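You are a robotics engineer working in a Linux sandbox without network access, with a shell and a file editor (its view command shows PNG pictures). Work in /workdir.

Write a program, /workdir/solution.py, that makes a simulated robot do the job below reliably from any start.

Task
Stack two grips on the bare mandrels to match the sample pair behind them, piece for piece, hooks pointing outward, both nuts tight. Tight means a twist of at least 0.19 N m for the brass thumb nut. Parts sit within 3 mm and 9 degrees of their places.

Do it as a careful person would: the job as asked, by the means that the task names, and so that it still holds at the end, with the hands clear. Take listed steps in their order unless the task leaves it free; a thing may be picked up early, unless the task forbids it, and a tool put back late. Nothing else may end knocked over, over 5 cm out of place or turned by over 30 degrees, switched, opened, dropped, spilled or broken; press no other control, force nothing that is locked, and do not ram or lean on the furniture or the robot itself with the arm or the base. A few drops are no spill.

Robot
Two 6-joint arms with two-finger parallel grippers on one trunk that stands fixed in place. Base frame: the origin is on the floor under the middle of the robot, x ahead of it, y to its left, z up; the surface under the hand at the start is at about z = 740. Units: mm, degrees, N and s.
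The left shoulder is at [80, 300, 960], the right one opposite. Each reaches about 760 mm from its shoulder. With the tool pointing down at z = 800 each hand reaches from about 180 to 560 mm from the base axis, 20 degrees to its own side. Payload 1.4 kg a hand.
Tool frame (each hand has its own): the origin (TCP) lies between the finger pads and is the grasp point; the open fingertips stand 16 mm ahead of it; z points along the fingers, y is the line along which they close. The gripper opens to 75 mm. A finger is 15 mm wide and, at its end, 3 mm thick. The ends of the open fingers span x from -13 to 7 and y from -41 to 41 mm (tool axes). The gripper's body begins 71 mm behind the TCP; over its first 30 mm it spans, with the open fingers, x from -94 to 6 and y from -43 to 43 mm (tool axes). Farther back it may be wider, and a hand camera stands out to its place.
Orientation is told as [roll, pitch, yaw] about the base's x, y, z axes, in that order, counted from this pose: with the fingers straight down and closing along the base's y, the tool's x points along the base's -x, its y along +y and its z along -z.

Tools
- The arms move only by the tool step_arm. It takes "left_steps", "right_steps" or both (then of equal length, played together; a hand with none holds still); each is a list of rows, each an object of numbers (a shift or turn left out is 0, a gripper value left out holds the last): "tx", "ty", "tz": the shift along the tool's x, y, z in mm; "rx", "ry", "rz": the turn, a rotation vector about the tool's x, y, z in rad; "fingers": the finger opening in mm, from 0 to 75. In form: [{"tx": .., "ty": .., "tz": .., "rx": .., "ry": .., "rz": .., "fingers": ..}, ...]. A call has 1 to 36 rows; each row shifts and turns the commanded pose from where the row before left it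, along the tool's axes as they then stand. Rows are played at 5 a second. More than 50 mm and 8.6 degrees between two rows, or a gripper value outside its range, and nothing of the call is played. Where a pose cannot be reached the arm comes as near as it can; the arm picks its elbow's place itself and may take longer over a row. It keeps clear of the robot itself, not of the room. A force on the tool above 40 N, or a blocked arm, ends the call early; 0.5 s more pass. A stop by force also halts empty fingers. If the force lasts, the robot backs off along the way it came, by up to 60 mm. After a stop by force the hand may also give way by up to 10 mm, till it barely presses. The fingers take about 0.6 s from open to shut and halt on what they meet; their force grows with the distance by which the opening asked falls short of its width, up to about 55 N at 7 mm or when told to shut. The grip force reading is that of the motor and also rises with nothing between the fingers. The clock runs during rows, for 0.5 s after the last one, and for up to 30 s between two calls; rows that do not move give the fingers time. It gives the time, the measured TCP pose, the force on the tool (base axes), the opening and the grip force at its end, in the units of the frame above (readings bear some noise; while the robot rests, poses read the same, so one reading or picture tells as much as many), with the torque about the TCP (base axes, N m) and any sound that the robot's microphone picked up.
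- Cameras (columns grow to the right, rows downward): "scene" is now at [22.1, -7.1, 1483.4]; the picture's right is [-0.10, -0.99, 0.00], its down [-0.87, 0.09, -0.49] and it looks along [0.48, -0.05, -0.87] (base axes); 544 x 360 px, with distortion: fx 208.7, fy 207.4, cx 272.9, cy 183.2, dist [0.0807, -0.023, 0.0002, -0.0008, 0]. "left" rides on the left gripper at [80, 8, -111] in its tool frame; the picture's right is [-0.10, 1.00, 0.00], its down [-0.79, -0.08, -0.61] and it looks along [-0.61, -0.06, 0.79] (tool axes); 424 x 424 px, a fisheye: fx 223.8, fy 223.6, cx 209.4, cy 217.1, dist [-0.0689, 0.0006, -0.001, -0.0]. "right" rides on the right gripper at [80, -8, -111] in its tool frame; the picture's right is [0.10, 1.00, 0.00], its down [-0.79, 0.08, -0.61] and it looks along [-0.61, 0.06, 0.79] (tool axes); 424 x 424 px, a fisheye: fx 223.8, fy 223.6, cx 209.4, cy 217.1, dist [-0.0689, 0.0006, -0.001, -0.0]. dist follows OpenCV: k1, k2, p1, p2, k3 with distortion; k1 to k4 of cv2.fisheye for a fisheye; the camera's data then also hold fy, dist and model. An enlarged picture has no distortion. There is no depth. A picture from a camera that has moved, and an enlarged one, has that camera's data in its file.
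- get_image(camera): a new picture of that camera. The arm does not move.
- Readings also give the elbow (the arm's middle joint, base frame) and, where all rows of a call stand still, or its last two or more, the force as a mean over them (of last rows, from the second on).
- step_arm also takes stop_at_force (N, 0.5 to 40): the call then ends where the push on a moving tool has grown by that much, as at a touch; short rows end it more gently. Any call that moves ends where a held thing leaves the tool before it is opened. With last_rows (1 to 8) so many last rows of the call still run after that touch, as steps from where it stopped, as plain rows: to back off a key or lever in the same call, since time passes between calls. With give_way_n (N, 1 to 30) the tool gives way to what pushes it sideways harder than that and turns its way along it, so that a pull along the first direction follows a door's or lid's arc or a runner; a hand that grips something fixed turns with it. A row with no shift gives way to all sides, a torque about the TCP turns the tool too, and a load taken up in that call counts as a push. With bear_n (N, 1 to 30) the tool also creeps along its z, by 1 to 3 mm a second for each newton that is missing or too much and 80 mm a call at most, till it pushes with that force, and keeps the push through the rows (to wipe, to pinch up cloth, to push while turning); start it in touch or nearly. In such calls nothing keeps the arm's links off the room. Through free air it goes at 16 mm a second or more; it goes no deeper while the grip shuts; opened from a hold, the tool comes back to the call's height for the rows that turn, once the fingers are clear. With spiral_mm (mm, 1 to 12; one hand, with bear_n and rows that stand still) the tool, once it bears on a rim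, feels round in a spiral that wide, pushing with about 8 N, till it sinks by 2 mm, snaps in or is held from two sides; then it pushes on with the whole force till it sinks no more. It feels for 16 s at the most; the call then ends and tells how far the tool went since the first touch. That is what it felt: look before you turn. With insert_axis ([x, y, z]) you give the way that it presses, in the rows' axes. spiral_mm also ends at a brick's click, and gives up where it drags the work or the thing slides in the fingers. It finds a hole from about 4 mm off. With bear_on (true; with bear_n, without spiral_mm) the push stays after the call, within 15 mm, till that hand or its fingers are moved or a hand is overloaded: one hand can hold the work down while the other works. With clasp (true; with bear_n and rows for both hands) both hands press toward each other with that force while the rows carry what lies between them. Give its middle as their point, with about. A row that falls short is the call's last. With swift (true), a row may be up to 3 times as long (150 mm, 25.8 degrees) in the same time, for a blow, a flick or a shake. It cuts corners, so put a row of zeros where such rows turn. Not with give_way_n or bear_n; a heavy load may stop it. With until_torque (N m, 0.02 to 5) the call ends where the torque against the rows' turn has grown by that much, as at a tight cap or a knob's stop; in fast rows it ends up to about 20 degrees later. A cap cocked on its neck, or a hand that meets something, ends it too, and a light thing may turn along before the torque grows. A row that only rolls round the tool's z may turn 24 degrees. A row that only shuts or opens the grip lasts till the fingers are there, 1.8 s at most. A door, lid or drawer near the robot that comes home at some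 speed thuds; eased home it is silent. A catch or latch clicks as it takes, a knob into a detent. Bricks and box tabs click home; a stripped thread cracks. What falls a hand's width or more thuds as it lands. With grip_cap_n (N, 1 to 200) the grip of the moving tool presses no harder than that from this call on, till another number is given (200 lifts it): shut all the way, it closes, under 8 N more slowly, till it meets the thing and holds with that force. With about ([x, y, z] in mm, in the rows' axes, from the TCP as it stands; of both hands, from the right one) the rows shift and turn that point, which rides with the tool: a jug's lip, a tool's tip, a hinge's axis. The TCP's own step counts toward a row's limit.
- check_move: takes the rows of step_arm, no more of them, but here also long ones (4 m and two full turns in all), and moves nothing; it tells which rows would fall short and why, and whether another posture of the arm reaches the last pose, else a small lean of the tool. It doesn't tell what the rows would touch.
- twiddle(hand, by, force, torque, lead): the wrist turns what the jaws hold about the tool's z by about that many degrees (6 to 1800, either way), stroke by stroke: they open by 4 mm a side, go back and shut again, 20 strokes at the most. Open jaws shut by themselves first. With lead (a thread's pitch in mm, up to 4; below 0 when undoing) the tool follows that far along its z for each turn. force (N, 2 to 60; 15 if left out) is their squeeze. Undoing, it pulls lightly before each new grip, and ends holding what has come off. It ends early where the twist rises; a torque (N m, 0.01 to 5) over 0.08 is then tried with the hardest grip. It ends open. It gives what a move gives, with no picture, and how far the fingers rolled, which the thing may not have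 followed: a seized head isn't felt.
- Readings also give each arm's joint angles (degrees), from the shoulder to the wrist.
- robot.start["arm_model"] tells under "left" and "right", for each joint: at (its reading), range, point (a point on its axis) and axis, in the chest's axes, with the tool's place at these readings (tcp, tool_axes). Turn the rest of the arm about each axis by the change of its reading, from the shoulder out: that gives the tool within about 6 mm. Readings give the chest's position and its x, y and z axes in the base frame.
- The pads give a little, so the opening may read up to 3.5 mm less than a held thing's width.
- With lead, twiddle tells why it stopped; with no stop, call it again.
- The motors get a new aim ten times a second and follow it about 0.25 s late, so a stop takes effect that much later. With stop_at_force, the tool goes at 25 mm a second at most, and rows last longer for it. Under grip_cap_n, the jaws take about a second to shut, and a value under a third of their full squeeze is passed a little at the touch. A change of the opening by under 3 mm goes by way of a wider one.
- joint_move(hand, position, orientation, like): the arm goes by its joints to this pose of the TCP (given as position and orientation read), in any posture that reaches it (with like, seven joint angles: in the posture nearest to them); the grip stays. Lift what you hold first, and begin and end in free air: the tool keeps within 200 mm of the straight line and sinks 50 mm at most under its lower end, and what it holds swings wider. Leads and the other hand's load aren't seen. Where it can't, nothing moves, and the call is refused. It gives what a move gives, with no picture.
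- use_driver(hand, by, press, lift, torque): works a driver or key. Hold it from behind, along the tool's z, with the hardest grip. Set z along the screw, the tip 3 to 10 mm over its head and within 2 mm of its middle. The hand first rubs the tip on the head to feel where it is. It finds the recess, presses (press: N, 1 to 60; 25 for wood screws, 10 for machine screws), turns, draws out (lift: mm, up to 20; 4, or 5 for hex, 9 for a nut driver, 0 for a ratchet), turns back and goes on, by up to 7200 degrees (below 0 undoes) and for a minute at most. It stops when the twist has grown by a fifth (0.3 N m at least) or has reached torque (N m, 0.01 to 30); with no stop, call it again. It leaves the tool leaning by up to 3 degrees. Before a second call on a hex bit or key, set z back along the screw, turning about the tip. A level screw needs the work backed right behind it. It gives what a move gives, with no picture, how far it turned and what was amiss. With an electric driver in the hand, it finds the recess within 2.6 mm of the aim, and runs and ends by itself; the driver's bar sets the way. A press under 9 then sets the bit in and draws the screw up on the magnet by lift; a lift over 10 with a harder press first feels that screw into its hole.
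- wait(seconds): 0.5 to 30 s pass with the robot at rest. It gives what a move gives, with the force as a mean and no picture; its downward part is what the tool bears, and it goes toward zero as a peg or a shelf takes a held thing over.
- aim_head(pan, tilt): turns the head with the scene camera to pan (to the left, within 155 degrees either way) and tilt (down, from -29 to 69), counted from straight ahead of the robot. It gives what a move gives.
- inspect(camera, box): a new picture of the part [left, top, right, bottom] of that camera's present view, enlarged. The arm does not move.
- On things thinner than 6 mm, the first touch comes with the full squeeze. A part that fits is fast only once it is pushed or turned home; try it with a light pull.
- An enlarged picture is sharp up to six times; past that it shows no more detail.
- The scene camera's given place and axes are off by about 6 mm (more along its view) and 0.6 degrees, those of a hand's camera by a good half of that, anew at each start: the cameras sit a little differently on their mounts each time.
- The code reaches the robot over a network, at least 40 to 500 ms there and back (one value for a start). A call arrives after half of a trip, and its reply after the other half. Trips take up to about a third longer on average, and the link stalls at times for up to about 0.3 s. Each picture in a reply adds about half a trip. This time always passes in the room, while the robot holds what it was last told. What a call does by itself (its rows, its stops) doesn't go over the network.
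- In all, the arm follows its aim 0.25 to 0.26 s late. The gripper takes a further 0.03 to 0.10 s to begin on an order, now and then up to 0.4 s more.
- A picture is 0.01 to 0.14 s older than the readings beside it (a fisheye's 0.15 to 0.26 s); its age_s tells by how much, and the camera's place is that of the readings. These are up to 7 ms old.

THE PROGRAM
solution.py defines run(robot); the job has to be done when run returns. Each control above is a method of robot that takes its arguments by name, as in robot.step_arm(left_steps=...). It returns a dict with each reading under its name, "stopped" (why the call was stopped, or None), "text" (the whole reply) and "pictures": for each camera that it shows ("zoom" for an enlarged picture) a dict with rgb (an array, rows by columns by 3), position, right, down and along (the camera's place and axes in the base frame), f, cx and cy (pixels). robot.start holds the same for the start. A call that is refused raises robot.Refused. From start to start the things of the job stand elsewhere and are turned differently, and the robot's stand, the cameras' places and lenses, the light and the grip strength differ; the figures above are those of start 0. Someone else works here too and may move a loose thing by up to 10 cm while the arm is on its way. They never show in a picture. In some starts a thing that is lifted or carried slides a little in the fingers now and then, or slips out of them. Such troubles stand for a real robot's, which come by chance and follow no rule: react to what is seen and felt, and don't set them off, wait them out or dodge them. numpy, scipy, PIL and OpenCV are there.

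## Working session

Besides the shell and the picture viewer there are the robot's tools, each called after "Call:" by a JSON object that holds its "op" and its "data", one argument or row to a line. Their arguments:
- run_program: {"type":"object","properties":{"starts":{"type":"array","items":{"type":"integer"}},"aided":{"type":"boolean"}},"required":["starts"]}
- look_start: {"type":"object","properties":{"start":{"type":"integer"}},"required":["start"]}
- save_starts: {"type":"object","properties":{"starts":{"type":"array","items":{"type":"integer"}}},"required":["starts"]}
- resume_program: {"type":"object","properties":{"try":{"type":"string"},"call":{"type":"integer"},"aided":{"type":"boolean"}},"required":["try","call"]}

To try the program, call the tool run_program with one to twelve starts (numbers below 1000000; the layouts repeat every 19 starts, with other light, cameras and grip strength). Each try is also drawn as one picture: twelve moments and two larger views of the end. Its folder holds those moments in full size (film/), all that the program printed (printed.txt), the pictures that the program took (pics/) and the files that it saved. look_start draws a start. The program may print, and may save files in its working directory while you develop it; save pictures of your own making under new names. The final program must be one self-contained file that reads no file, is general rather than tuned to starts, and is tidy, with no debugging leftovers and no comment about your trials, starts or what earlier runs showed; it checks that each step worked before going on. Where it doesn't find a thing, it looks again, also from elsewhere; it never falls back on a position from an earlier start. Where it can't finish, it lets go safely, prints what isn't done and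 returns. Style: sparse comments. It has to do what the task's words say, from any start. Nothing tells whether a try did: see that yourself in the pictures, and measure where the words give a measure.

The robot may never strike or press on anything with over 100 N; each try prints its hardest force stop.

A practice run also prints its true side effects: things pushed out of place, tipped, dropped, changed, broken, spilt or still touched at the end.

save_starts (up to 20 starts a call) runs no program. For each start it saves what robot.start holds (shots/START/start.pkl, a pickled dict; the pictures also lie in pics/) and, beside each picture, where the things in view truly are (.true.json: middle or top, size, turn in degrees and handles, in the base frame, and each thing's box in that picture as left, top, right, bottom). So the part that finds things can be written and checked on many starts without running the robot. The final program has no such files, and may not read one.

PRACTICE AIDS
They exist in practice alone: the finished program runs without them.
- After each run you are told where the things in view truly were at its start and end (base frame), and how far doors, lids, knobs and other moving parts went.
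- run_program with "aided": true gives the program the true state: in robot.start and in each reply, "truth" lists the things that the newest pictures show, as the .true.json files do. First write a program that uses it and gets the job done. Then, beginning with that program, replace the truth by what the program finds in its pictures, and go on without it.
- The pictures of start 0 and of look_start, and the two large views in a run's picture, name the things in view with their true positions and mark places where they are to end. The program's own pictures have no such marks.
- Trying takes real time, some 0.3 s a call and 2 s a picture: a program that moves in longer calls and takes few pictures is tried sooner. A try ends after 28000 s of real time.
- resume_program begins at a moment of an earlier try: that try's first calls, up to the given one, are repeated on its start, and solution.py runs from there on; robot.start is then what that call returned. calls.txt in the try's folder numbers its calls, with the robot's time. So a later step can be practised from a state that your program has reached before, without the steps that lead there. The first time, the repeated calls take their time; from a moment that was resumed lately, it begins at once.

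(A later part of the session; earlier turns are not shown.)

```bash
cd /workdir && cat src/h_plan.py src/g_room.py
```

```text
# ------------------------------------------------------------------ planning

NO_WAY = math.inf
PAD = np.array([[6.0, 0, -8], [6.5, 0, 16], [-6, 0, 15.5], [-26, 0, -8]])
HOVER = 24.0


def strain(margin):
    return 8 * math.exp(-margin / 7) if margin > 3 else NO_WAY


def risk(gap):
    return 14 * math.exp(-gap / 4) if gap > 0.5 else NO_WAY


def grip_pose(thing, T, angle, lean, low, along=0.0):
    """The hand astride a thing that lies at T, its fingertips `low` above the thing's underside."""
    turn = rot("z", yaw_of(T) + angle)
    points = apply(T, thing.body.points) @ turn
    pad = PAD @ tool_axes(0, lean).T
    tip = pad[:, 2].argmin()
    level = pad[tip, 2] + np.clip(np.ptp(points[:, 2]) - low - 1, 3, 8)
    section = np.mean([np.interp(level, edge[:, 2], edge[:, 0]) for edge in (pad[tip::-1], pad[tip:])])
    p = [points[:, 0].mean() + along - section, (points[:, 1].min() + points[:, 1].max()) / 2,
         points[:, 2].min() + low - pad[tip, 2]]
    return pose(turn @ tool_axes(0, lean), turn @ p)


def span(thing, H):
    """A thing's width between the fingers."""
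    return np.ptp(apply(H, thing.body.points)[:, 1])


def way_in(room, arm, G, thing, H, opening):
    """The cost of coming to G and of leaving it, and the two offsets from G through which that goes."""
    cost = strain(arm.margin(G))
    if cost == NO_WAY:
        return NO_WAY, None
    balls, load = hand_balls(arm.side, round(opening)), load_balls(thing, H)
    gap = room.gap(arm.side, G, balls, True)
    if risk(gap) == NO_WAY:
        return NO_WAY, None
    load = np.c_[apply(G, load[:, :3]), load[:, 3]]
    snug = min(room.gaps(load).min(), 6) - 1
    rise, back = load[:, 2].max() + 45 - G[2, 3], G[:3, 2] / G[2, 2]
    best = NO_WAY, None
    for first, then in ((UP, UP), (UP, back), (back, back)):
        near = 12 * first
        far = near + 8 * first + (rise - 20) * then
        offsets = (near, (near + far) / 2, far)
        if min(room.gaps(load + [*d, 0]).min() for d in offsets) > snug:
            least = min([gap] + [room.gap(arm.side, shifted(G, d), balls, True) + 0.1 * d[2] for d in offsets])
            clear = room.gap(arm.side, shifted(G, far), balls)
            total = cost + risk(least) + risk(clear - 4) + strain(min(arm.margin(shifted(G, d)) for d in (near, far)))
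            if total < best[0]:
                best = total, (near, far)
            if total < cost + risk(gap) + 0.3:
                break
    return best


class Grasp:
    """A way to take hold of a standing thing, with what speaks against it."""

    def __init__(self, arm, thing, angle, lean, low, along, play):
        self.arm, self.thing, self.play = arm, thing, play
        self.style, self.way = (angle, lean, low, along), None
        skew = 0 if thing.kind == NUT else abs(wrap(angle, 180))
        self.cost = (abs(lean - 20) / 15 + max(lean - 44, 0) / 3 + abs(along) / 2 + (10 - play) / 3
                     + min(skew / 12, 3 + (90 - skew) / 12) * (2 if thing.shape == "pommel" else 1)
                     + abs(low - usual_low(thing)) / 10)

    def pose(self, T=None):
        return grip_pose(self.thing, self.thing.T if T is None else T, *self.style)

    def weigh(self, room, T=None):
        T = self.thing.T if T is None else T
        G = self.pose(T)
        if reach_margin(self.arm.side, G) < -12:
            return NO_WAY
        self.H = inv(G) @ T
        self.opening = min(span(self.thing, self.H) + 2 * self.play, OPEN)
        cost, self.way = way_in(room, self.arm, G, self.thing, self.H, self.opening)
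        cost += 6 * sum(alike(X, G, 30, 12) for X in self.arm.failures)
        return self.cost + cost + abs(wrap(heading_of(G) - azimuth(self.arm.side, T[:3, 3]))) / 90


class Tumble(Grasp):
    """A way to take hold of a fallen thing from which a change of lean sets it down with `down` downward."""

    def __init__(self, arm, thing, down, angle, lean, along, play):
        self.arm, self.thing, self.play = arm, thing, play
        self.style, self.way = (down, angle, lean, along), None
        self.cost = abs(lean - 10) / 30 + abs(along) / 3 + (10 - play) / 3
        self.cost += footing(arm.side, thing, inv(self.pose()) @ thing.T, [down])[0]

    def pose(self, T=None):
        T = self.thing.T if T is None else T
        down, angle, lean, along = self.style
        way, body = T[:3, :3] @ down, self.thing.body
        R = tool_axes(math.degrees(math.atan2(way[1], way[0])) + angle, lean)
        points = apply(T, body.points)
        p = apply(T, core_of(self.thing) + along * np.array(down)) - 9 * R[:, 2]
        p += R[:, 1] * (((points - p) @ R[:, 1]).min() + np.ptp(points @ R[:, 1]) / 2)
        return pose(R, p + UP * max(points[:, 2].min() + 3 - (p + PAD @ R.T)[:, 2].min(), 0))


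def core_of(thing):
    return np.array([6.0, 0, 21] if thing.shape == "pommel" else [0, 0, thing.body.height / 2])


def rests(thing):
    """What may point down when a thing is set down; a pommel on its head is righted by way of its back."""
    return [STANDING, (-1, 0, 0) if thing.shape == "pommel" else (0, 0, 1)]


def footing(side, thing, H, downs=()):
    """The best way to set a held thing down: its cost, the level frame under it in the tool's axes, and its rest."""
    balls, points = hand_balls(side, round(span(thing, H) + 16)), apply(H, thing.body.points)
    tips, tipping = balls[:, 2] > -40, math.degrees(math.atan2(13, thing.body.height / 2))
    ways = []
    for down, loss in [(down, 12 * abs(down[0])) for down in downs or rests(thing)] + [(-thing.T[2, :3], 25)]:
        rest, d = resting(thing.body, down), H[:3, :3] @ down
        ideal, aside = math.degrees(math.atan2(d[0], d[2])), math.degrees(math.asin(np.clip(d[1], -1, 1)))
        for lean in (np.clip(ideal, -42, 58), *range(-42, 59, 4)):
            R, tilt = rot("y", lean - ideal) @ H[:3, :3] @ rest[:3, :3].T, abs(wrap(lean - ideal))
            heights, foot = balls[:, :3] @ R[:, 2] - balls[:, 3], (points @ R[:, 2]).min()
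            ground = min(foot, heights[tips].min() - 1)
            cost = (loss + 10 * (tilt / (0.6 * tipping)) ** 2 + tilt / 20 + abs(aside) / 10 + (foot - ground) / 3
                    + risk(heights[~tips].min() - ground - 4))
            ways.append((cost, pose(R, H[:3, 3] + R[:, 2] * (ground - H[:3, 3] @ R[:, 2])), rest))
    return min(ways, key=lambda way: way[0])


def usual_low(thing):
    return {"ring": 3.0, "nut": 3.5, "ferrule": 4.5, "long block": 10.0}.get(thing.shape, 7.0)


LEANS = (10, 20, 25, 30, 35, 40, 44, 48, 51)


def any_grasps(arms, thing):
    if not thing.upright:
        return [Tumble(arm, thing, *style) for arm in arms for style in itertools.product(
            rests(thing), (0, 180), range(-40, 51, 10), (0, -5) if thing.body.height > 20 else (0,), (10, 5))]
    low, height = usual_low(thing), thing.body.height
    postures = [(lean, low) for lean in (0, *LEANS)]
    if height > 20:
        postures += [(lean, height - 14) for lean in (20, 35, 48, 54, 58)]
    offsets = (0,) if thing.kind == NUT else (0, -4, 4, -7)
    return [Grasp(arm, thing, angle, lean, low, along, play) for arm in arms for angle in range(0, 360, 15)
            for lean, low in postures for along in offsets for play in (10, 5)
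            if abs(wrap(yaw_of(thing.T) + angle - azimuth(arm.side, thing.middle))) < 125]


def cheapest(options, weigh, count=1, limit=NO_WAY):
    """The few options of least weight, as pairs of weight and option; none weighs less than its cost."""
    found = []
    for option in sorted(options, key=lambda o: o.cost):
        if option.cost >= (found[-1][0] if len(found) == count else limit):
            break
        weight = weigh(option)
        if weight < limit:
            found = sorted(found + [(weight, option)], key=lambda f: f[0])[:count]
    return found


def threading(room, arm, stack, thing, H, spare=0):
    """The cost of threading a held thing, its yaw on the mandrel and how far it can be lowered."""
    balls = hand_balls(arm.side, round(span(thing, H) + 12))
    full = TIP_Z - stack.seat(stack.kinds.index(thing.kind, stack.count))
    yaws = {"pommel": (0,), "nut": range(0, 360, 15)}.get(thing.shape, (0, 180))
    best = NO_WAY, None, None
    for yaw in yaws:
        X = stack.foot @ at(z=TIP_Z, yaw=yaw) @ inv(H)
        if reach_margin(arm.side, X) < -12:
            continue
        cost = strain(arm.margin(shifted(X, HOVER * UP)) + 2 - spare) + max(180 - tilt_of(X) - 30, 0) / 2
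        if thing.kind == NUT:
            cost += abs(wrap(yaw_of(X) - 90 * SIDES[arm.side])) / 60
        depth = min(full, (64 + H[2, 3]) / max(-H[2, 2], 0.3))
        for d in np.linspace(0, depth, 5):
            low = shifted(X, -d * UP)
            if arm.margin(low) < 2 + spare or room.gap(arm.side, low, balls) < 10 + spare:
                depth = d - depth / 4
                break
        cost += (full - depth) / 30 if depth >= min(full, 40) else NO_WAY
        if cost < best[0]:
            best = cost, yaw, depth
    return best


def direct_grasps(room, arms, stack, thing):
    """The grasps with which a standing thing can go straight onto the stack; their cost includes the threading."""
    grasps = []
    for arm in arms:
        for lean in LEANS[:-2]:
            for angle in (0,) if thing.kind == NUT else (0, 180):
                low = usual_low(thing)
                cost = threading(room, arm, stack, thing, inv(grip_pose(thing, np.eye(4), angle, lean, low)), 4)[0]
                for turn in range(0, 360, 15) if thing.kind == NUT else (angle,):
                    for along, play in ((0, 10), (0, 5), (4, 5), (-4, 5))[:2 if thing.kind == NUT else 4]:
                        grasps.append(Grasp(arm, thing, turn, lean, low, along, play))
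                        grasps[-1].cost += cost
    return [g for g in grasps if g.cost < NO_WAY]


class TipGuess:
    """Odds on where a mandrel's tip truly is, beside the place at which the hand's camera shows it."""

    PLACES = np.mgrid[-4:4.1:0.25, -4:4.1:0.25].reshape(2, -1).T

    def __init__(self, found_before, play):
        self.play = np.array(play)
        likeliest = sum(found_before, np.zeros(2)) / (len(found_before) + 0.7)
        self.odds = np.exp(-np.linalg.norm(self.PLACES - likeliest, axis=1) / 0.7)

    def caught(self, aside):
        return 1 / (1 + (((self.PLACES - aside) / self.play) ** 2).sum(1) ** 2)

    def best(self):
        return max(self.PLACES, key=lambda aside: self.odds @ self.caught(aside))

    def missed(self, aside):
        self.odds *= 1 - 0.9 * self.caught(aside)


class Spot:
    """A level place on which to put a held thing down."""

    def __init__(self, T, cost):
        self.T, self.cost, self.way = T, cost, None


def awkwardness(side, G):
    p = G[:3, 3]
    return (abs(wrap(heading_of(G) - azimuth(side, p))) / 90) ** 2 + strain(reach_margin(side, G) - 10) \
        + max(350 - math.hypot(p[0] - 60, p[1] - 300 * SIDES[side]), 0) / 25


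def put_down(room, plate, arm, thing, H, takers=()):
    """The best free spot for a held thing, if possible one from which one of the `takers` gets it."""
    doubt, foot, rest = footing(arm.side, thing, H)
    takers = sorted((g for g in takers if g.play == 10 and tilt_of(rest) < 1), key=lambda g: g.cost)
    takers = [(g, g.pose(np.eye(4))) for g in takers if thing.kind != NUT or g.style[0] % 90 == 0][:4]
    spots, reach = [], np.linalg.norm(apply(rest, thing.body.points)[:, :2], axis=1).max() + min(doubt, 10)
    for x in range(280, 530, 35):
        for y in plate[1, 3] + np.arange(-440, 441, 40):
            free = room.gaps(np.array([x, y, TABLE_Z, reach]))
            if free < 22 or math.hypot(x - 60, y - 300 * SIDES[arm.side]) > 640:
                continue
            for yaw in range(0, 360, 30):
                T = at(x, y, TABLE_Z, yaw)
                cost = awkwardness(arm.side, T @ inv(foot)) + 40 / free + abs(y - plate[1, 3]) / 400
                if cost < NO_WAY:
                    onward = min([g.cost + awkwardness(g.arm.side, T @ G) for g, G in takers] + [40])
                    spots.append(Spot(T, cost + onward * bool(takers)))

    def weigh(spot):
        cost, spot.way = way_in(room, arm, spot.T @ inv(foot), thing, H, span(thing, H) + 16)
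        if takers and cost < NO_WAY:
            cost += min([g.weigh(room, spot.T) - g.cost for g, _ in takers] + [40])
        return spot.cost + cost

    spots.sort(key=lambda s: s.cost)
    return (cheapest(spots[:80], weigh) or cheapest(spots[80::7], weigh) or [(NO_WAY, None)])[0]


def drag_way(room, arms, thing):
    """The best way to draw a thing to where it can be grasped: arm, first and last pose, and offset to come by."""
    top = apply(thing.T, thing.body.points)
    top = top[top[:, 2] > top[:, 2].max() - 3].mean(0)
    tips = np.vstack([body.V[-2:].reshape(-1, 3) for body in FINGERS.values()])
    load = np.c_[apply(thing.T, thing.body.points[::3]), np.zeros(len(thing.body.points[::3]))]
    snug = min(room.gaps(load).min() - 1, 5)
    postures = []
    for arm in arms:
        for aside, lean, roll in itertools.product((0, -20, 20, -50, 50), (0, 20, 40, 50, 55, 59, 63), range(-90, 91, 30)):
            R = tool_axes(azimuth(arm.side, top) + aside, lean) @ rot("z", roll)
            low = tips @ R.T
            G = pose(R, top - low[low[:, 2] < low[:, 2].min() + 1].mean(0))
            back = 30 * unit(UP - outward(arm.side, top))
            cost = min(arm.margin(G), arm.margin(shifted(G, back)))
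            cost = strain(cost) + lean / 30 + abs(roll) / 90 + abs(aside) / 50
            if cost < NO_WAY:
                postures.append((cost + risk(room.gap(arm.side, G, hand_balls(arm.side, 0)) - 3), arm, G, back))
    postures = sorted((p for p in postures if p[0] < NO_WAY), key=lambda p: p[0])[:12]
    best = NO_WAY, None
    for turn in range(0, 360, 30) if postures else ():
        d = rot("z", turn) @ [70.0, 0, 0]
        steps = [d * t for t in (0.25, 0.5, 0.75, 1)]
        if min(room.gaps(load + [*s, 0]).min() for s in steps) < snug:
            continue
        for cost, arm, G, back in postures:
            cost += strain(arm.margin(shifted(G, d))) + 2 * d @ outward(arm.side, top) / 70
            cost += risk(min(room.gap(arm.side, shifted(G, s), hand_balls(arm.side, 0)) for s in steps) - 3)
            if cost < best[0]:
                there = Thing(thing.kind, shifted(thing.T, d))
                cost += (cheapest(any_grasps(arms, there), lambda g: g.weigh(room), limit=15) or [(30,)])[0][0]
                best = min(best, (cost, (arm, G, shifted(G, d), back)), key=lambda b: b[0])
                break
    return best[1]


def nut_grip(stack, heading, lean):
    T = stack.piece(-1)[1]
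    return grip_pose(Thing(NUT, T), T, heading - yaw_of(T), lean, 4.5)


def off_nut(stack, heading, lean):
    return shifted(nut_grip(stack, heading, lean), rot("z", heading) @ [-35, 0, 12])


def nut_stroke(room, arms, stack):
    """The arm, its lean, and the first and last heading of the best stroke for turning a nut down."""
    best = -NO_WAY, None
    for arm in arms:
        for lean in (15, 20, 25, 30, 35):
            first = None
            for heading in range(120, -121, -5):
                G = nut_grip(stack, heading, lean)
                if arm.margin(G) > 9 and room.gap(arm.side, G, hand_balls(arm.side, 44)) > 12:
                    first = heading if first is None else min(first, heading + 150)
                    if first - heading >= 45:
                        best = max(best, (first - heading - 1.5 * lean, (arm, lean, first, heading)), key=lambda b: b[0])
                else:
                    first = None
    return best[1]


# -------------------------------------------------------------- keeping clear

# Balls that fill a finger: z, radius, and their x.
FINGER_BALLS = [(15, 1.5, (6, 0, -5)), (8, 2.2, (5, -1, -6, -10)), (0, 3, (3.5, -3, -10, -16)),
                (-9, 4, (2, -6, -14, -22)), (-20, 6, (0, -10, -20, -31)), (-33, 8.5, (-2, -15, -28, -41)),
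                (-48, 11, (-5, -22, -39, -56)), (-62, 13, (-7, -25, -44, -63, -82))]
CAMERA = np.array([87.0, 8.0, -120.0])


@functools.lru_cache(maxsize=None)
def hand_balls(side, opening):
    """Rows of x, y, z and radius that fill the hand, in the tool's frame."""
    camera = CAMERA * [1, SIDES[side], 1]
    balls = [(x, s * (opening / 2 + r), z, r) for z, r, xs in FINGER_BALLS for x in xs for s in (1, -1)]
    balls += [(x, y, -85, 14) for x in (-8, -32, -56, -80) for y in (-29, 0, 29)]
    balls += [(-89, y, -67, 7) for y in range(-36, 37, 9)]
    balls += [(-44, 0, z, 31) for z in (-115, -145)] + [(*camera, 16)]
    balls += [(x, camera[1], -122, 8) for x in range(-5, 75, 13)]
    return np.array(balls, float)


def load_balls(thing, H):
    """The same for a held thing."""
    points = apply(H, thing.body.V[:, ::4].reshape(-1, 3))
    return np.c_[points, np.zeros(len(points))]


def arm_balls(side, T):
    _, p, axes = chain(side, joints_for(side, T)[0])
    motor = SIDES[side] * axes[4]
    return np.array([(*p[4], 36), (*(p[4] + 40 * motor), 36), (*(p[4] + 80 * motor), 38), (*p[3], 42),
                     *((*(p[3] + (p[2] - p[3]) * t), 42) for t in (0.2, 0.4))])


def prism(body, T):
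    """A body as an upright prism with rounded corners: middle, yaw, core half sizes, rounding and top."""
    points, R = apply(T, body.points), rot("z", yaw_of(T) if abs(T[2, 0]) < 0.8 else heading_of(T))[:2, :2]
    flat = points[:, :2] @ R
    half = np.ptp(flat, axis=0) / 2
    rounding = 0.7 * half.min() if len(points) > 12 else 0.0
    return [*(R @ (flat.min(0) + half)), *R[:, 0], *(half - rounding), rounding, points[:, 2].max()]


ROBOT = [[60, 300, 1, 0, 0, 0, 85, 1020], [60, -300, 1, 0, 0, 0, 85, 1020], [10, 0, 1, 0, 0, 0, 70, 1500],
         [0, 0, 1, 0, 168, 450, 0, 858]]


class Room:
    """What the hand must keep off."""

    def __init__(self, items):
        self.prisms = np.array(ROBOT + [prism(body, T) for body, T in items], float)

    def gaps(self, balls):
        """The distance of each ball from the nearest prism."""
        x, y, c, s, a, b, rounding, top = self.prisms.T
        dx, dy = balls[..., 0, None] - x, balls[..., 1, None] - y
        side = np.hypot(np.maximum(abs(c * dx + s * dy) - a, 0), np.maximum(abs(c * dy - s * dx) - b, 0)) - rounding
        over = balls[..., 2, None] - top
        distance = np.hypot(np.maximum(side, 0), np.maximum(over, 0)) + np.minimum(np.maximum(side, over), 0)
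        return distance.min(-1) - balls[..., 3]

    def gap(self, side, T, balls, spare_tips=False):
        """The least distance of the arm and the balls that ride on its tool from the prisms and the bench."""
        placed = np.vstack([np.c_[apply(T, balls[:, :3]), balls[:, 3]], arm_balls(side, T)])
        height = placed[:, 2] - placed[:, 3] - TABLE_Z
        if spare_tips:
            height[:len(balls)][balls[:, 2] > -40] = np.inf
        return min(self.gaps(placed).min(), height.min())


def azimuth(side, p):
    return math.degrees(math.atan2(p[1] - 300 * SIDES[side], p[0] - 60))


def outward(side, p):
    return unit([p[0] - 60, p[1] - 300 * SIDES[side], 0.0])


def round_about(side, bearing, radius, z, lean):
    return pose(tool_axes(bearing, lean), [60, 300 * SIDES[side], z] + rot("z", bearing) @ [radius, 0, 0])


def stations(side, T, scatter):
    """Postures to pass through on the way from or to T, with `scatter` more of them at random."""
    p, q, out = T[:3, 3], joints_for(side, T)[0], []
    for rise in (0, 40, 90, 150, 210):
        ways = (shifted(T, rise * UP - pull * outward(side, p)) for pull in range(0 if rise else 80, 260, 10))
        out += [X for X in ways if reach_margin(side, X) > 10 and X[2, 3] < 1020][:1]
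    out += [round_about(side, azimuth(side, p), 340, z, 15) for z in (830, 970)]
    out = [joints_for(side, X)[0] for X in out] + [q + [0, -a, 0, a / 2, 0, 0] for a in (8, 16, 26)]
    out += list(q + [0, -12, 5, 0, 0, 0] + np.random.default_rng(0).normal(0, [7, 9, 12, 12, 12, 20], (scatter, 6)))
    return [q for q in out if np.all(q > Q_LOW + 3) and np.all(q < Q_HIGH - 3) and q[2] > 26 and wrist_room(q) > 5]


def route(room, side, A, B, balls, laden=False):
    """Poses from A to B that keep clear of the room, low ones if the hand is laden; None if there are none."""
    for scatter, clearance in ((0, 24), (25, 18), (60, 10)):
        nodes = [joints_for(side, T)[0] for T in (A, B)] + stations(side, A, scatter) + stations(side, B, scatter)
        poses = shortest_way(room, side, nodes, balls, clearance, laden)
        if poses:
            return poses[:-1] + [B]
    return None


def shortest_way(room, side, nodes, balls, clearance, laden):
    """The way from the first posture to the second over any of the others."""
    poses = [chain(side, q)[0] for q in nodes]
    places, gaps = [T[:3, 3] for T in poses], [room.gap(side, T, balls) for T in poses]

    def needed(p):
        ends = [(gaps[k] - 3, np.linalg.norm(p - places[k])) for k in (0, 1)]
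        return min([clearance] + [max(gap + 0.15 * way, min(gap + 0.6 * way, 4)) for gap, way in ends])

    def length(i, k):
        return max(np.linalg.norm(places[i] - places[k]), 4.5 * np.abs(nodes[i] - nodes[k]).max())

    def leg(i, k):
        way = []
        for t in np.linspace(0, 1, int(length(i, k) / 14) + 2)[1:]:
            way.append(chain(side, nodes[i] + (nodes[k] - nodes[i]) * t)[0])
            if room.gap(side, way[-1], balls) < needed(way[-1][:3, 3]):
                return None
        return way

    free = {k for k, gap in enumerate(gaps) if gap >= needed(places[k])}
    reached, queue, last, cost = {0: []}, [], 0, 0.0
    while last != 1:
        for k in free - set(reached):
            height = (places[last][2] + places[k][2]) / 2 - TABLE_Z
            total = cost + 30 + length(last, k) * (1 + laden * height / 80)
            heapq.heappush(queue, (total + length(k, 1), total, last, k))
        way = None
        while not way:
            if not queue:
                return None
            _, cost, i, last = heapq.heappop(queue)
            way = None if last in reached else leg(i, last)
        reached[last] = reached[i] + way
    return reached[1]
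```

```bash
cd /workdir && cat src/b_cam.py src/d_fit.py src/e_scene.py
```

```text
# ----------------------------------------------------------------- cameras

class Lens:
    def __init__(self, pic):
        self.fx, self.fy = pic["f"], pic.get("fy", pic["f"])
        self.cx, self.cy = pic["cx"], pic["cy"]
        self.model, self.k = pic.get("model"), pic.get("dist")
        self.h, self.w = pic["rgb"].shape[:2]

    def project(self, d):
        """Pixels of points given in the camera's own frame."""
        d = np.asarray(d, float)
        k = self.k
        if self.model == "fisheye":
            r = np.hypot(d[..., 0], d[..., 1]) + 1e-9
            t = np.arctan2(r, d[..., 2])
            g = t * (1 + k[0] * t ** 2 + k[1] * t ** 4 + k[2] * t ** 6 + k[3] * t ** 8) / r
            x, y = d[..., 0] * g, d[..., 1] * g
        else:
            z = np.maximum(d[..., 2], 1e-3)
            x, y = d[..., 0] / z, d[..., 1] / z
            if self.model == "radial":
                r2 = np.minimum(x * x + y * y, 3.0)
                g = 1 + k[0] * r2 + k[1] * r2 ** 2 + k[4] * r2 ** 3
                x, y = (x * g + 2 * k[2] * x * y + k[3] * (r2 + 2 * x * x),
                        y * g + 2 * k[3] * x * y + k[2] * (r2 + 2 * y * y))
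        return np.stack([self.cx + self.fx * x, self.cy + self.fy * y], -1)

    def holds(self, uv, border=0.0):
        return ((uv[..., 0] >= border) & (uv[..., 0] <= self.w - 1 - border)
                & (uv[..., 1] >= border) & (uv[..., 1] <= self.h - 1 - border))


def camera_pose(pic):
    return pose(squared(np.array([pic["right"], pic["down"], pic["along"]]).T), pic["position"])


def brightened(frames):
    """The mean of some underexposed frames, as it would look with more light."""
    rgb = np.mean(frames, 0) / 255
    light = cv2.GaussianBlur(np.where(rgb < 0.04, rgb / 12.92, ((rgb + 0.055) / 1.055) ** 2.4), (0, 0), 0.6)
    light = np.clip(0.4 * light / (np.percentile(light, 90) + 1e-6), 0.003, 1)
    return 255 * (1.055 * light ** (1 / 2.4) - 0.055)


def picture(robot, camera, box=None):
    """A camera's whole picture, or a part of it enlarged."""
    def take():
        reply = robot.inspect(camera=camera, box=box) if box else robot.get_image(camera=camera)
        return reply["pictures"]["zoom" if box else camera]

    pic = take()
    if np.percentile(pic["rgb"], 90) > 60:
        return pic
    return {**pic, "rgb": brightened([pic["rgb"]] + [take()["rgb"] for _ in range(3)])}


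# ----------------------------------------------------- fitting shapes to edges

EDGE = 0.045    # slope of relative brightness per pixel that counts as half an edge


def cone(d):
    """Axis and half angle of a cone from the origin round the points."""
    axis = unit(d.mean(0))
    return axis, math.acos(np.clip((unit(d) @ axis).min(), -1, 1))


class View:
    """A picture and the pose of its camera in the frame in which things are fitted."""

    def __init__(self, pic, C=None):
        self.lens = Lens(pic)
        self.C = camera_pose(pic) if C is None else C
        self.rgb = pic["rgb"].astype(np.float32)
        self.smooth = cv2.GaussianBlur(self.rgb, (0, 0), 0.8)
        self.maps, self.screens, self.shade = {}, [], 0.0

    def shrunk(self, factor):
        """The same view with fewer pixels."""
        view, lens = copy.copy(self), copy.copy(self.lens)
        view.rgb = cv2.resize(self.rgb, None, fx=factor, fy=factor, interpolation=cv2.INTER_AREA)
        view.smooth, view.maps, view.lens = cv2.GaussianBlur(view.rgb, (0, 0), 0.8), {}, lens
        lens.fx, lens.fy = lens.fx * factor, lens.fy * factor
        lens.cx, lens.cy = (lens.cx + 0.5) * factor - 0.5, (lens.cy + 0.5) * factor - 0.5
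        lens.h, lens.w = view.rgb.shape[:2]
        return view

    def pixels(self, P):
        return self.lens.project(apply(inv(self.C), P))

    def on_plane(self, uv, z):
        uv = np.asarray(uv, float)
        ray = np.stack([(uv[..., 0] - self.lens.cx) / self.lens.fx, (uv[..., 1] - self.lens.cy) / self.lens.fy,
                        np.ones(uv.shape[:-1])], -1) @ self.C[:3, :3].T
        return self.C[:3, 3] + ray * ((z - self.C[2, 3]) / ray[..., 2:])

    def scale(self, p):
        """Pixels per mm at a point."""
        return self.lens.fx / max(apply(inv(self.C), p)[2], 1.0)

    def sample(self, uv, image=None):
        m = np.asarray(uv, np.float32).reshape(len(uv), -1, 2)
        out = cv2.remap(self.smooth if image is None else image, m[..., 0], m[..., 1], cv2.INTER_LINEAR,
                        borderMode=cv2.BORDER_REPLICATE)
        return out.reshape(*np.shape(uv)[:-1], -1)

    def behind(self, items, grow=1.0):
        """This view, with placed bodies that hide what lies behind them."""
        view = copy.copy(self)
        view.screens = list(self.screens)
        for body, T in items:
            X = inv(self.C) @ T
            for piece, planes in zip(body.pieces, body.hulls):
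                normals = planes[:, :3] @ X[:3, :3].T
                view.screens.append((np.c_[normals, planes[:, 3] - normals @ X[:3, 3] - grow], *cone(apply(X, piece))))
        return view

    def visible(self, d, border=3.0):
        """Which points, given in the camera's frame, show in the picture."""
        keep = self.lens.holds(self.lens.project(d), border) & (d[:, 2] > 5)
        rays = unit(d)
        for planes, axis, spread in self.screens:
            ask = keep & (rays @ axis > math.cos(spread + 0.03))
            if ask.any():
                keep[ask] = ~hidden_by(planes, d[ask], np.zeros(3))
        return keep

    def colours(self, P):
        """The colours at those of the points that show."""
        P = P[self.visible(apply(inv(self.C), P))]
        return self.sample(self.pixels(P)) if len(P) else np.zeros((0, 3))

    def outline(self, body, T, border=3.0):
        """The body's edge points, their pixels, normals in the picture and weights."""
        P, D, W = body.edges(apply(inv(T), self.C[:3, 3]))
        X = inv(self.C) @ T
        d = apply(X, P)
        uv = self.lens.project(d)
        tangent = self.lens.project(apply(X, P + 0.1 * D)) - uv
        length = np.linalg.norm(tangent, axis=1)
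        W = W * np.minimum(1.0, length * np.linalg.norm(d, axis=1) / (0.1 * self.lens.fx))
        keep = self.visible(d, border)
        return P[keep], uv[keep], unit(tangent[keep][:, ::-1] * [1, -1]), W[keep]

    def edge_maps(self, step):
        """Edge strength for twelve directions, on a grid of `step` pixels."""
        if step not in self.maps:
            img = cv2.GaussianBlur(self.rgb, (0, 0), max(0.7, 0.5 * step))
            level = cv2.blur(img.mean(2), (2 * step + 3,) * 2) + 25.0
            gx, gy = (cv2.Sobel(img, cv2.CV_32F, *o, scale=0.125 * step ** 0.6) for o in ((1, 0), (0, 1)))
            xx, xy, yy = (((a * b).mean(2) / level ** 2)[::step, ::step] for a, b in ((gx, gx), (gx, gy), (gy, gy)))
            maps = []
            for a in np.arange(12) * np.pi / 12:
                c, s = math.cos(a), math.sin(a)
                across = np.maximum(c * c * xx + 2 * c * s * xy + s * s * yy, 0)
                r = np.sqrt(across) * (across / (xx + yy + 1e-9)) ** 3
                maps.append(cv2.GaussianBlur((r / (r + EDGE)).astype(np.float32), (0, 0), 0.7))
            self.maps[step] = np.array(maps)
        return self.maps[step]

    def slide(self, body, T, reach, step):
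        """Edge support of the outline for every shift of it by up to `reach` pixels."""
        maps = self.edge_maps(step)
        _, uv, normal, W = self.outline(body, T, -reach)
        n = int(reach / step) + 1
        total = np.zeros((2 * n + 1, 2 * n + 1), np.float32)
        bins = np.round(np.arctan2(normal[:, 1], normal[:, 0]) / (np.pi / 12)).astype(int) % 12
        for (u, v), k, w in zip(np.round(uv / step).astype(int), bins, W.astype(np.float32)):
            patch = maps[k, max(v - n, 0):max(v + n + 1, 0), max(u - n, 0):max(u + n + 1, 0)]
            top, left = max(n - v, 0), max(n - u, 0)
            total[top:top + patch.shape[0], left:left + patch.shape[1]] += w * patch
        return total / (W.sum() + 1e-6), n

    def edge_offsets(self, uv, normal, width):
        """Offset along each normal of the likeliest edge, and that edge's strength."""
        n = int(2.5 * width) + 3
        s = np.arange(-n, n + 1.0)
        side = normal[:, ::-1] * [1, -1]
        grid = uv[:, None, None] + s[:, None, None] * normal[:, None, None] \
            + np.array([-2.0, 0.0, 2.0])[:, None] * side[:, None, None]
        colour = self.sample(grid).mean(2)
        slope = np.sqrt(((colour[:, 2:] - colour[:, :-2]) ** 2).mean(2)) / 2
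        level = ndimage.uniform_filter1d(colour.mean(2), 7, axis=1)[:, 2:-2] + 25.0
        mid = slope[:, 1:-1]
        strength = mid / level / (mid / level + EDGE)
        peak = (mid >= slope[:, :-2]) & (mid > slope[:, 2:])
        merit = peak * strength ** 1.5 * np.exp(-0.5 * (s[2:-2] / width) ** 2)
        i, k = np.arange(len(uv)), merit.argmax(1)
        a, b, c = slope[i, k], slope[i, k + 1], slope[i, k + 2]
        fine = np.clip(0.5 * (a - c) / np.minimum(a - 2 * b + c, -1e-6), -0.5, 0.5)
        return s[2:-2][k] + fine, strength[i, k] * peak[i, k]


def moved(T, x):
    """T after a shift x[:3] (mm) and a turn x[3:] (degrees) in its own axes."""
    return T @ pose(expm(np.radians(x[3:])), x[:3])


def offset(A, B):
    D = inv(A) @ B
    return np.r_[D[:3, 3], np.degrees(logm(D[:3, :3]))]


class Fit:
    """A pose, the mean edge support of its outline, that outline's visible length and its information."""

    def __init__(self, T, score=0.0, length=0.0, info=np.zeros((6, 6))):
        self.T, self.score, self.length, self.info = T, score, length, info
        self.merit = length * (score - 0.25)


def refine(views, body, T, sigma, widths=(5, 3, 2, 1.3, 1), anchor=None):
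    """Pull a body's pose onto the pictures' edges; `sigma`, in base axes, says how far it may stray from `anchor`."""
    anchor = T if anchor is None else anchor
    axes = np.kron(np.eye(2), anchor[:3, :3])
    prior = axes.T @ np.diag(1.0 / np.asarray(sigma, float) ** 2) @ axes
    for width in widths:
        rows = []
        for view in views:
            P, uv, normal, W = view.outline(body, T)
            if len(P) < 4:
                continue
            gap, strength = view.edge_offsets(uv, normal, width)
            J = np.stack([((view.pixels(apply(moved(T, 0.01 * e), P)) - uv) * normal).sum(1) / 0.01
                          for e in np.eye(6)], 1)
            rows.append((J, gap, strength, W))
        if not rows:
            return Fit(T)
        J, gap, strength, W = (np.concatenate(a) for a in zip(*rows))
        x, away = np.zeros(6), offset(anchor, T)
        for tolerance in (width, 0.7 * width, 0.5 * width + 0.1):
            miss = gap - J @ x
            w = W * strength ** 2 / (1 + (miss / tolerance) ** 2) ** 2 / (0.5 + 0.5 * width) ** 2
            info = J.T @ (J * w[:, None])
            x = np.linalg.solve(info + prior, J.T @ (w * gap) - prior @ away)
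        T = moved(T, x)
    support = W * strength * np.exp(-0.5 * ((gap - J @ x) / 0.9) ** 2)
    return Fit(T, support.sum() / W.sum(), W.sum(), info)


def search(view, body, poses, reach, step, keep=3, on_level=False):
    """The best few of the given poses, each shifted across the picture by up to `reach` pixels."""
    found = []
    for T in poses:
        total, n = view.slide(body, T, reach, step)
        peaks = np.argwhere(total >= cv2.dilate(total, np.ones((5, 5), np.uint8)))
        for v, u in peaks[np.argsort(-total[tuple(peaks.T)])[:2]]:
            found.append((total[v, u], T, step * np.array([u - n, v - n], float)))
    found.sort(key=lambda f: -f[0])
    out = []
    for _, T, shift in found[:keep]:
        p = apply(T, body.points.mean(0))
        ray = unit(p - view.C[:3, 3])
        axes = np.eye(3)[:2] if on_level else np.linalg.svd(ray[None])[2][1:]
        J = (view.pixels(p + axes) - view.pixels(p)).T
        out.append(shifted(T, np.linalg.solve(J, shift) @ axes))
    return out


def locate(view, body, T, sigma, reach, turns=()):
    """The best fit within `reach` mm of T, tried from T and from T turned in the given ways."""
    poses = [T] + [moved(T, np.r_[0, 0, 0, turn]) for turn in turns]
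    starts = [T] + search(view, body, poses, reach * view.scale(T[:3, 3]), 2, 3)
    return max((refine([view], body, X, sigma, anchor=T) for X in starts), key=lambda f: f.merit)


# ------------------------------------------------------------------ the bench

TABLE_Z = 740.0
BENCH_HALF = 630.0
PLATE_H = 16.0
MANDREL_Y = 60.0
TIP_Z, THREAD_Z = 144.0, 124.0
LABEL_X = -35.0

# A plate's origin is midway between its mandrels on its top; x points away from the robot.
LABEL = Outline(oblong(0, 11, 55) + [LABEL_X, 0, 0])
PLATE = Solid([oblong(z, 42, 114.5) + [-8.5, 0, 0] for z in (-PLATE_H, 0)], gap=12.0)
BAR = Solid([oblong(0, 3, 6), oblong(THREAD_Z - 7, 3, 6), oblong(THREAD_Z, 2.4, 3)], rims=False, gap=3.0)
THREAD = Solid([disc(THREAD_Z, 3), disc(TIP_Z - 2, 3), disc(TIP_Z, 1.7)], rims=False, gap=1.0, floor=False)
BOLT = Solid([disc(z, 6.5, 6) for z in (0, 4)], gap=3.0)


def at(x=0.0, y=0.0, z=0.0, yaw=0.0):
    return pose(rot("z", yaw), (x, y, z))


def fixture_members():
    members = [(LABEL, at()), (PLATE, at())]
    for s in (1, -1):
        members += [(BAR, at(y=s * MANDREL_Y)), (THREAD, at(y=s * MANDREL_Y)), (BOLT, at(y=s * 100, yaw=30))]
    return members


def plan_view(view, z, xs, ys):
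    X = np.stack([*np.meshgrid(xs, ys, indexing="ij"), np.full((len(xs), len(ys)), z)], -1)
    uv = view.pixels(X)
    return view.sample(uv, view.rgb), view.lens.holds(uv)


def find_labels(view):
    """Rough poses of the two labelled plates, the nearer one first, from a whole scene picture."""
    res = 3.0
    xs, ys = np.arange(250, 950, res), np.arange(-700, 700, res)
    plan, seen = plan_view(view, TABLE_Z + PLATE_H, xs, ys)
    pale = np.log(plan[..., 1:].mean(2) + 10).astype(np.float32)
    u, v = np.meshgrid(np.arange(-12, 13) * res, np.arange(-26, 27) * res, indexing="ij")
    yaws, maps = np.arange(-30, 31, 5), []
    for yaw in yaws:
        a, b = (np.stack([u, v], -1) @ rot("z", yaw)[:2, :2]).transpose(2, 0, 1)

        def mean(mask):
            return cv2.filter2D(pale, -1, (mask / mask.sum()).astype(np.float32))

        inner = [mean((np.abs(a) < 9) & (np.abs(b - c) < 17)) for c in (-36, 0, 36)]
        outer = [mean((np.abs(a - c) < 4) & (np.abs(b) < w)) for c, w in ((-19, 50), (19, 30))]
        outer += [mean((np.abs(a) < 9) & (np.abs(b - c) < 6)) for c in (-67, 67)]
        maps.append(np.mean(inner, 0) + np.min(inner, 0) - 2 * np.max(outer, 0))
    best = np.max(maps, 0) * cv2.erode(seen.astype(np.uint8), np.ones((25, 53), np.uint8))
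    peaks = np.argwhere((best >= cv2.dilate(best, np.ones((25, 25), np.uint8))) & (best > 0.12))
    found = [(best[i, j], at(xs[i], ys[j], TABLE_Z + PLATE_H, yaws[np.argmax([m[i, j] for m in maps])])
              @ at(x=-LABEL_X)) for i, j in peaks]
    pairs = [(min(a[0], b[0]), a[1], b[1]) for a in found for b in found
             if 120 < (inv(a[1]) @ b[1])[0, 3] < 420 and abs((inv(a[1]) @ b[1])[1, 3]) < 150]
    return max(pairs, key=lambda p: p[0])[1:] if pairs else None


def fit_plate(view, members, roughs):
    """A plate's level pose from an enlarged picture."""
    body = Group(members)
    poses = search(view, body, [T @ at(yaw=a) for T in roughs for a in range(-20, 21, 2)], 60, 2, 6, True)
    fit = max((refine([view], body, T, (10, 10, 0.1, 0.1, 0.1, 3)) for T in poses), key=lambda f: f.score)
    return at(*fit.T[:2, 3], TABLE_Z + PLATE_H, yaw_of(fit.T)) if fit.score > 0.35 else None
```

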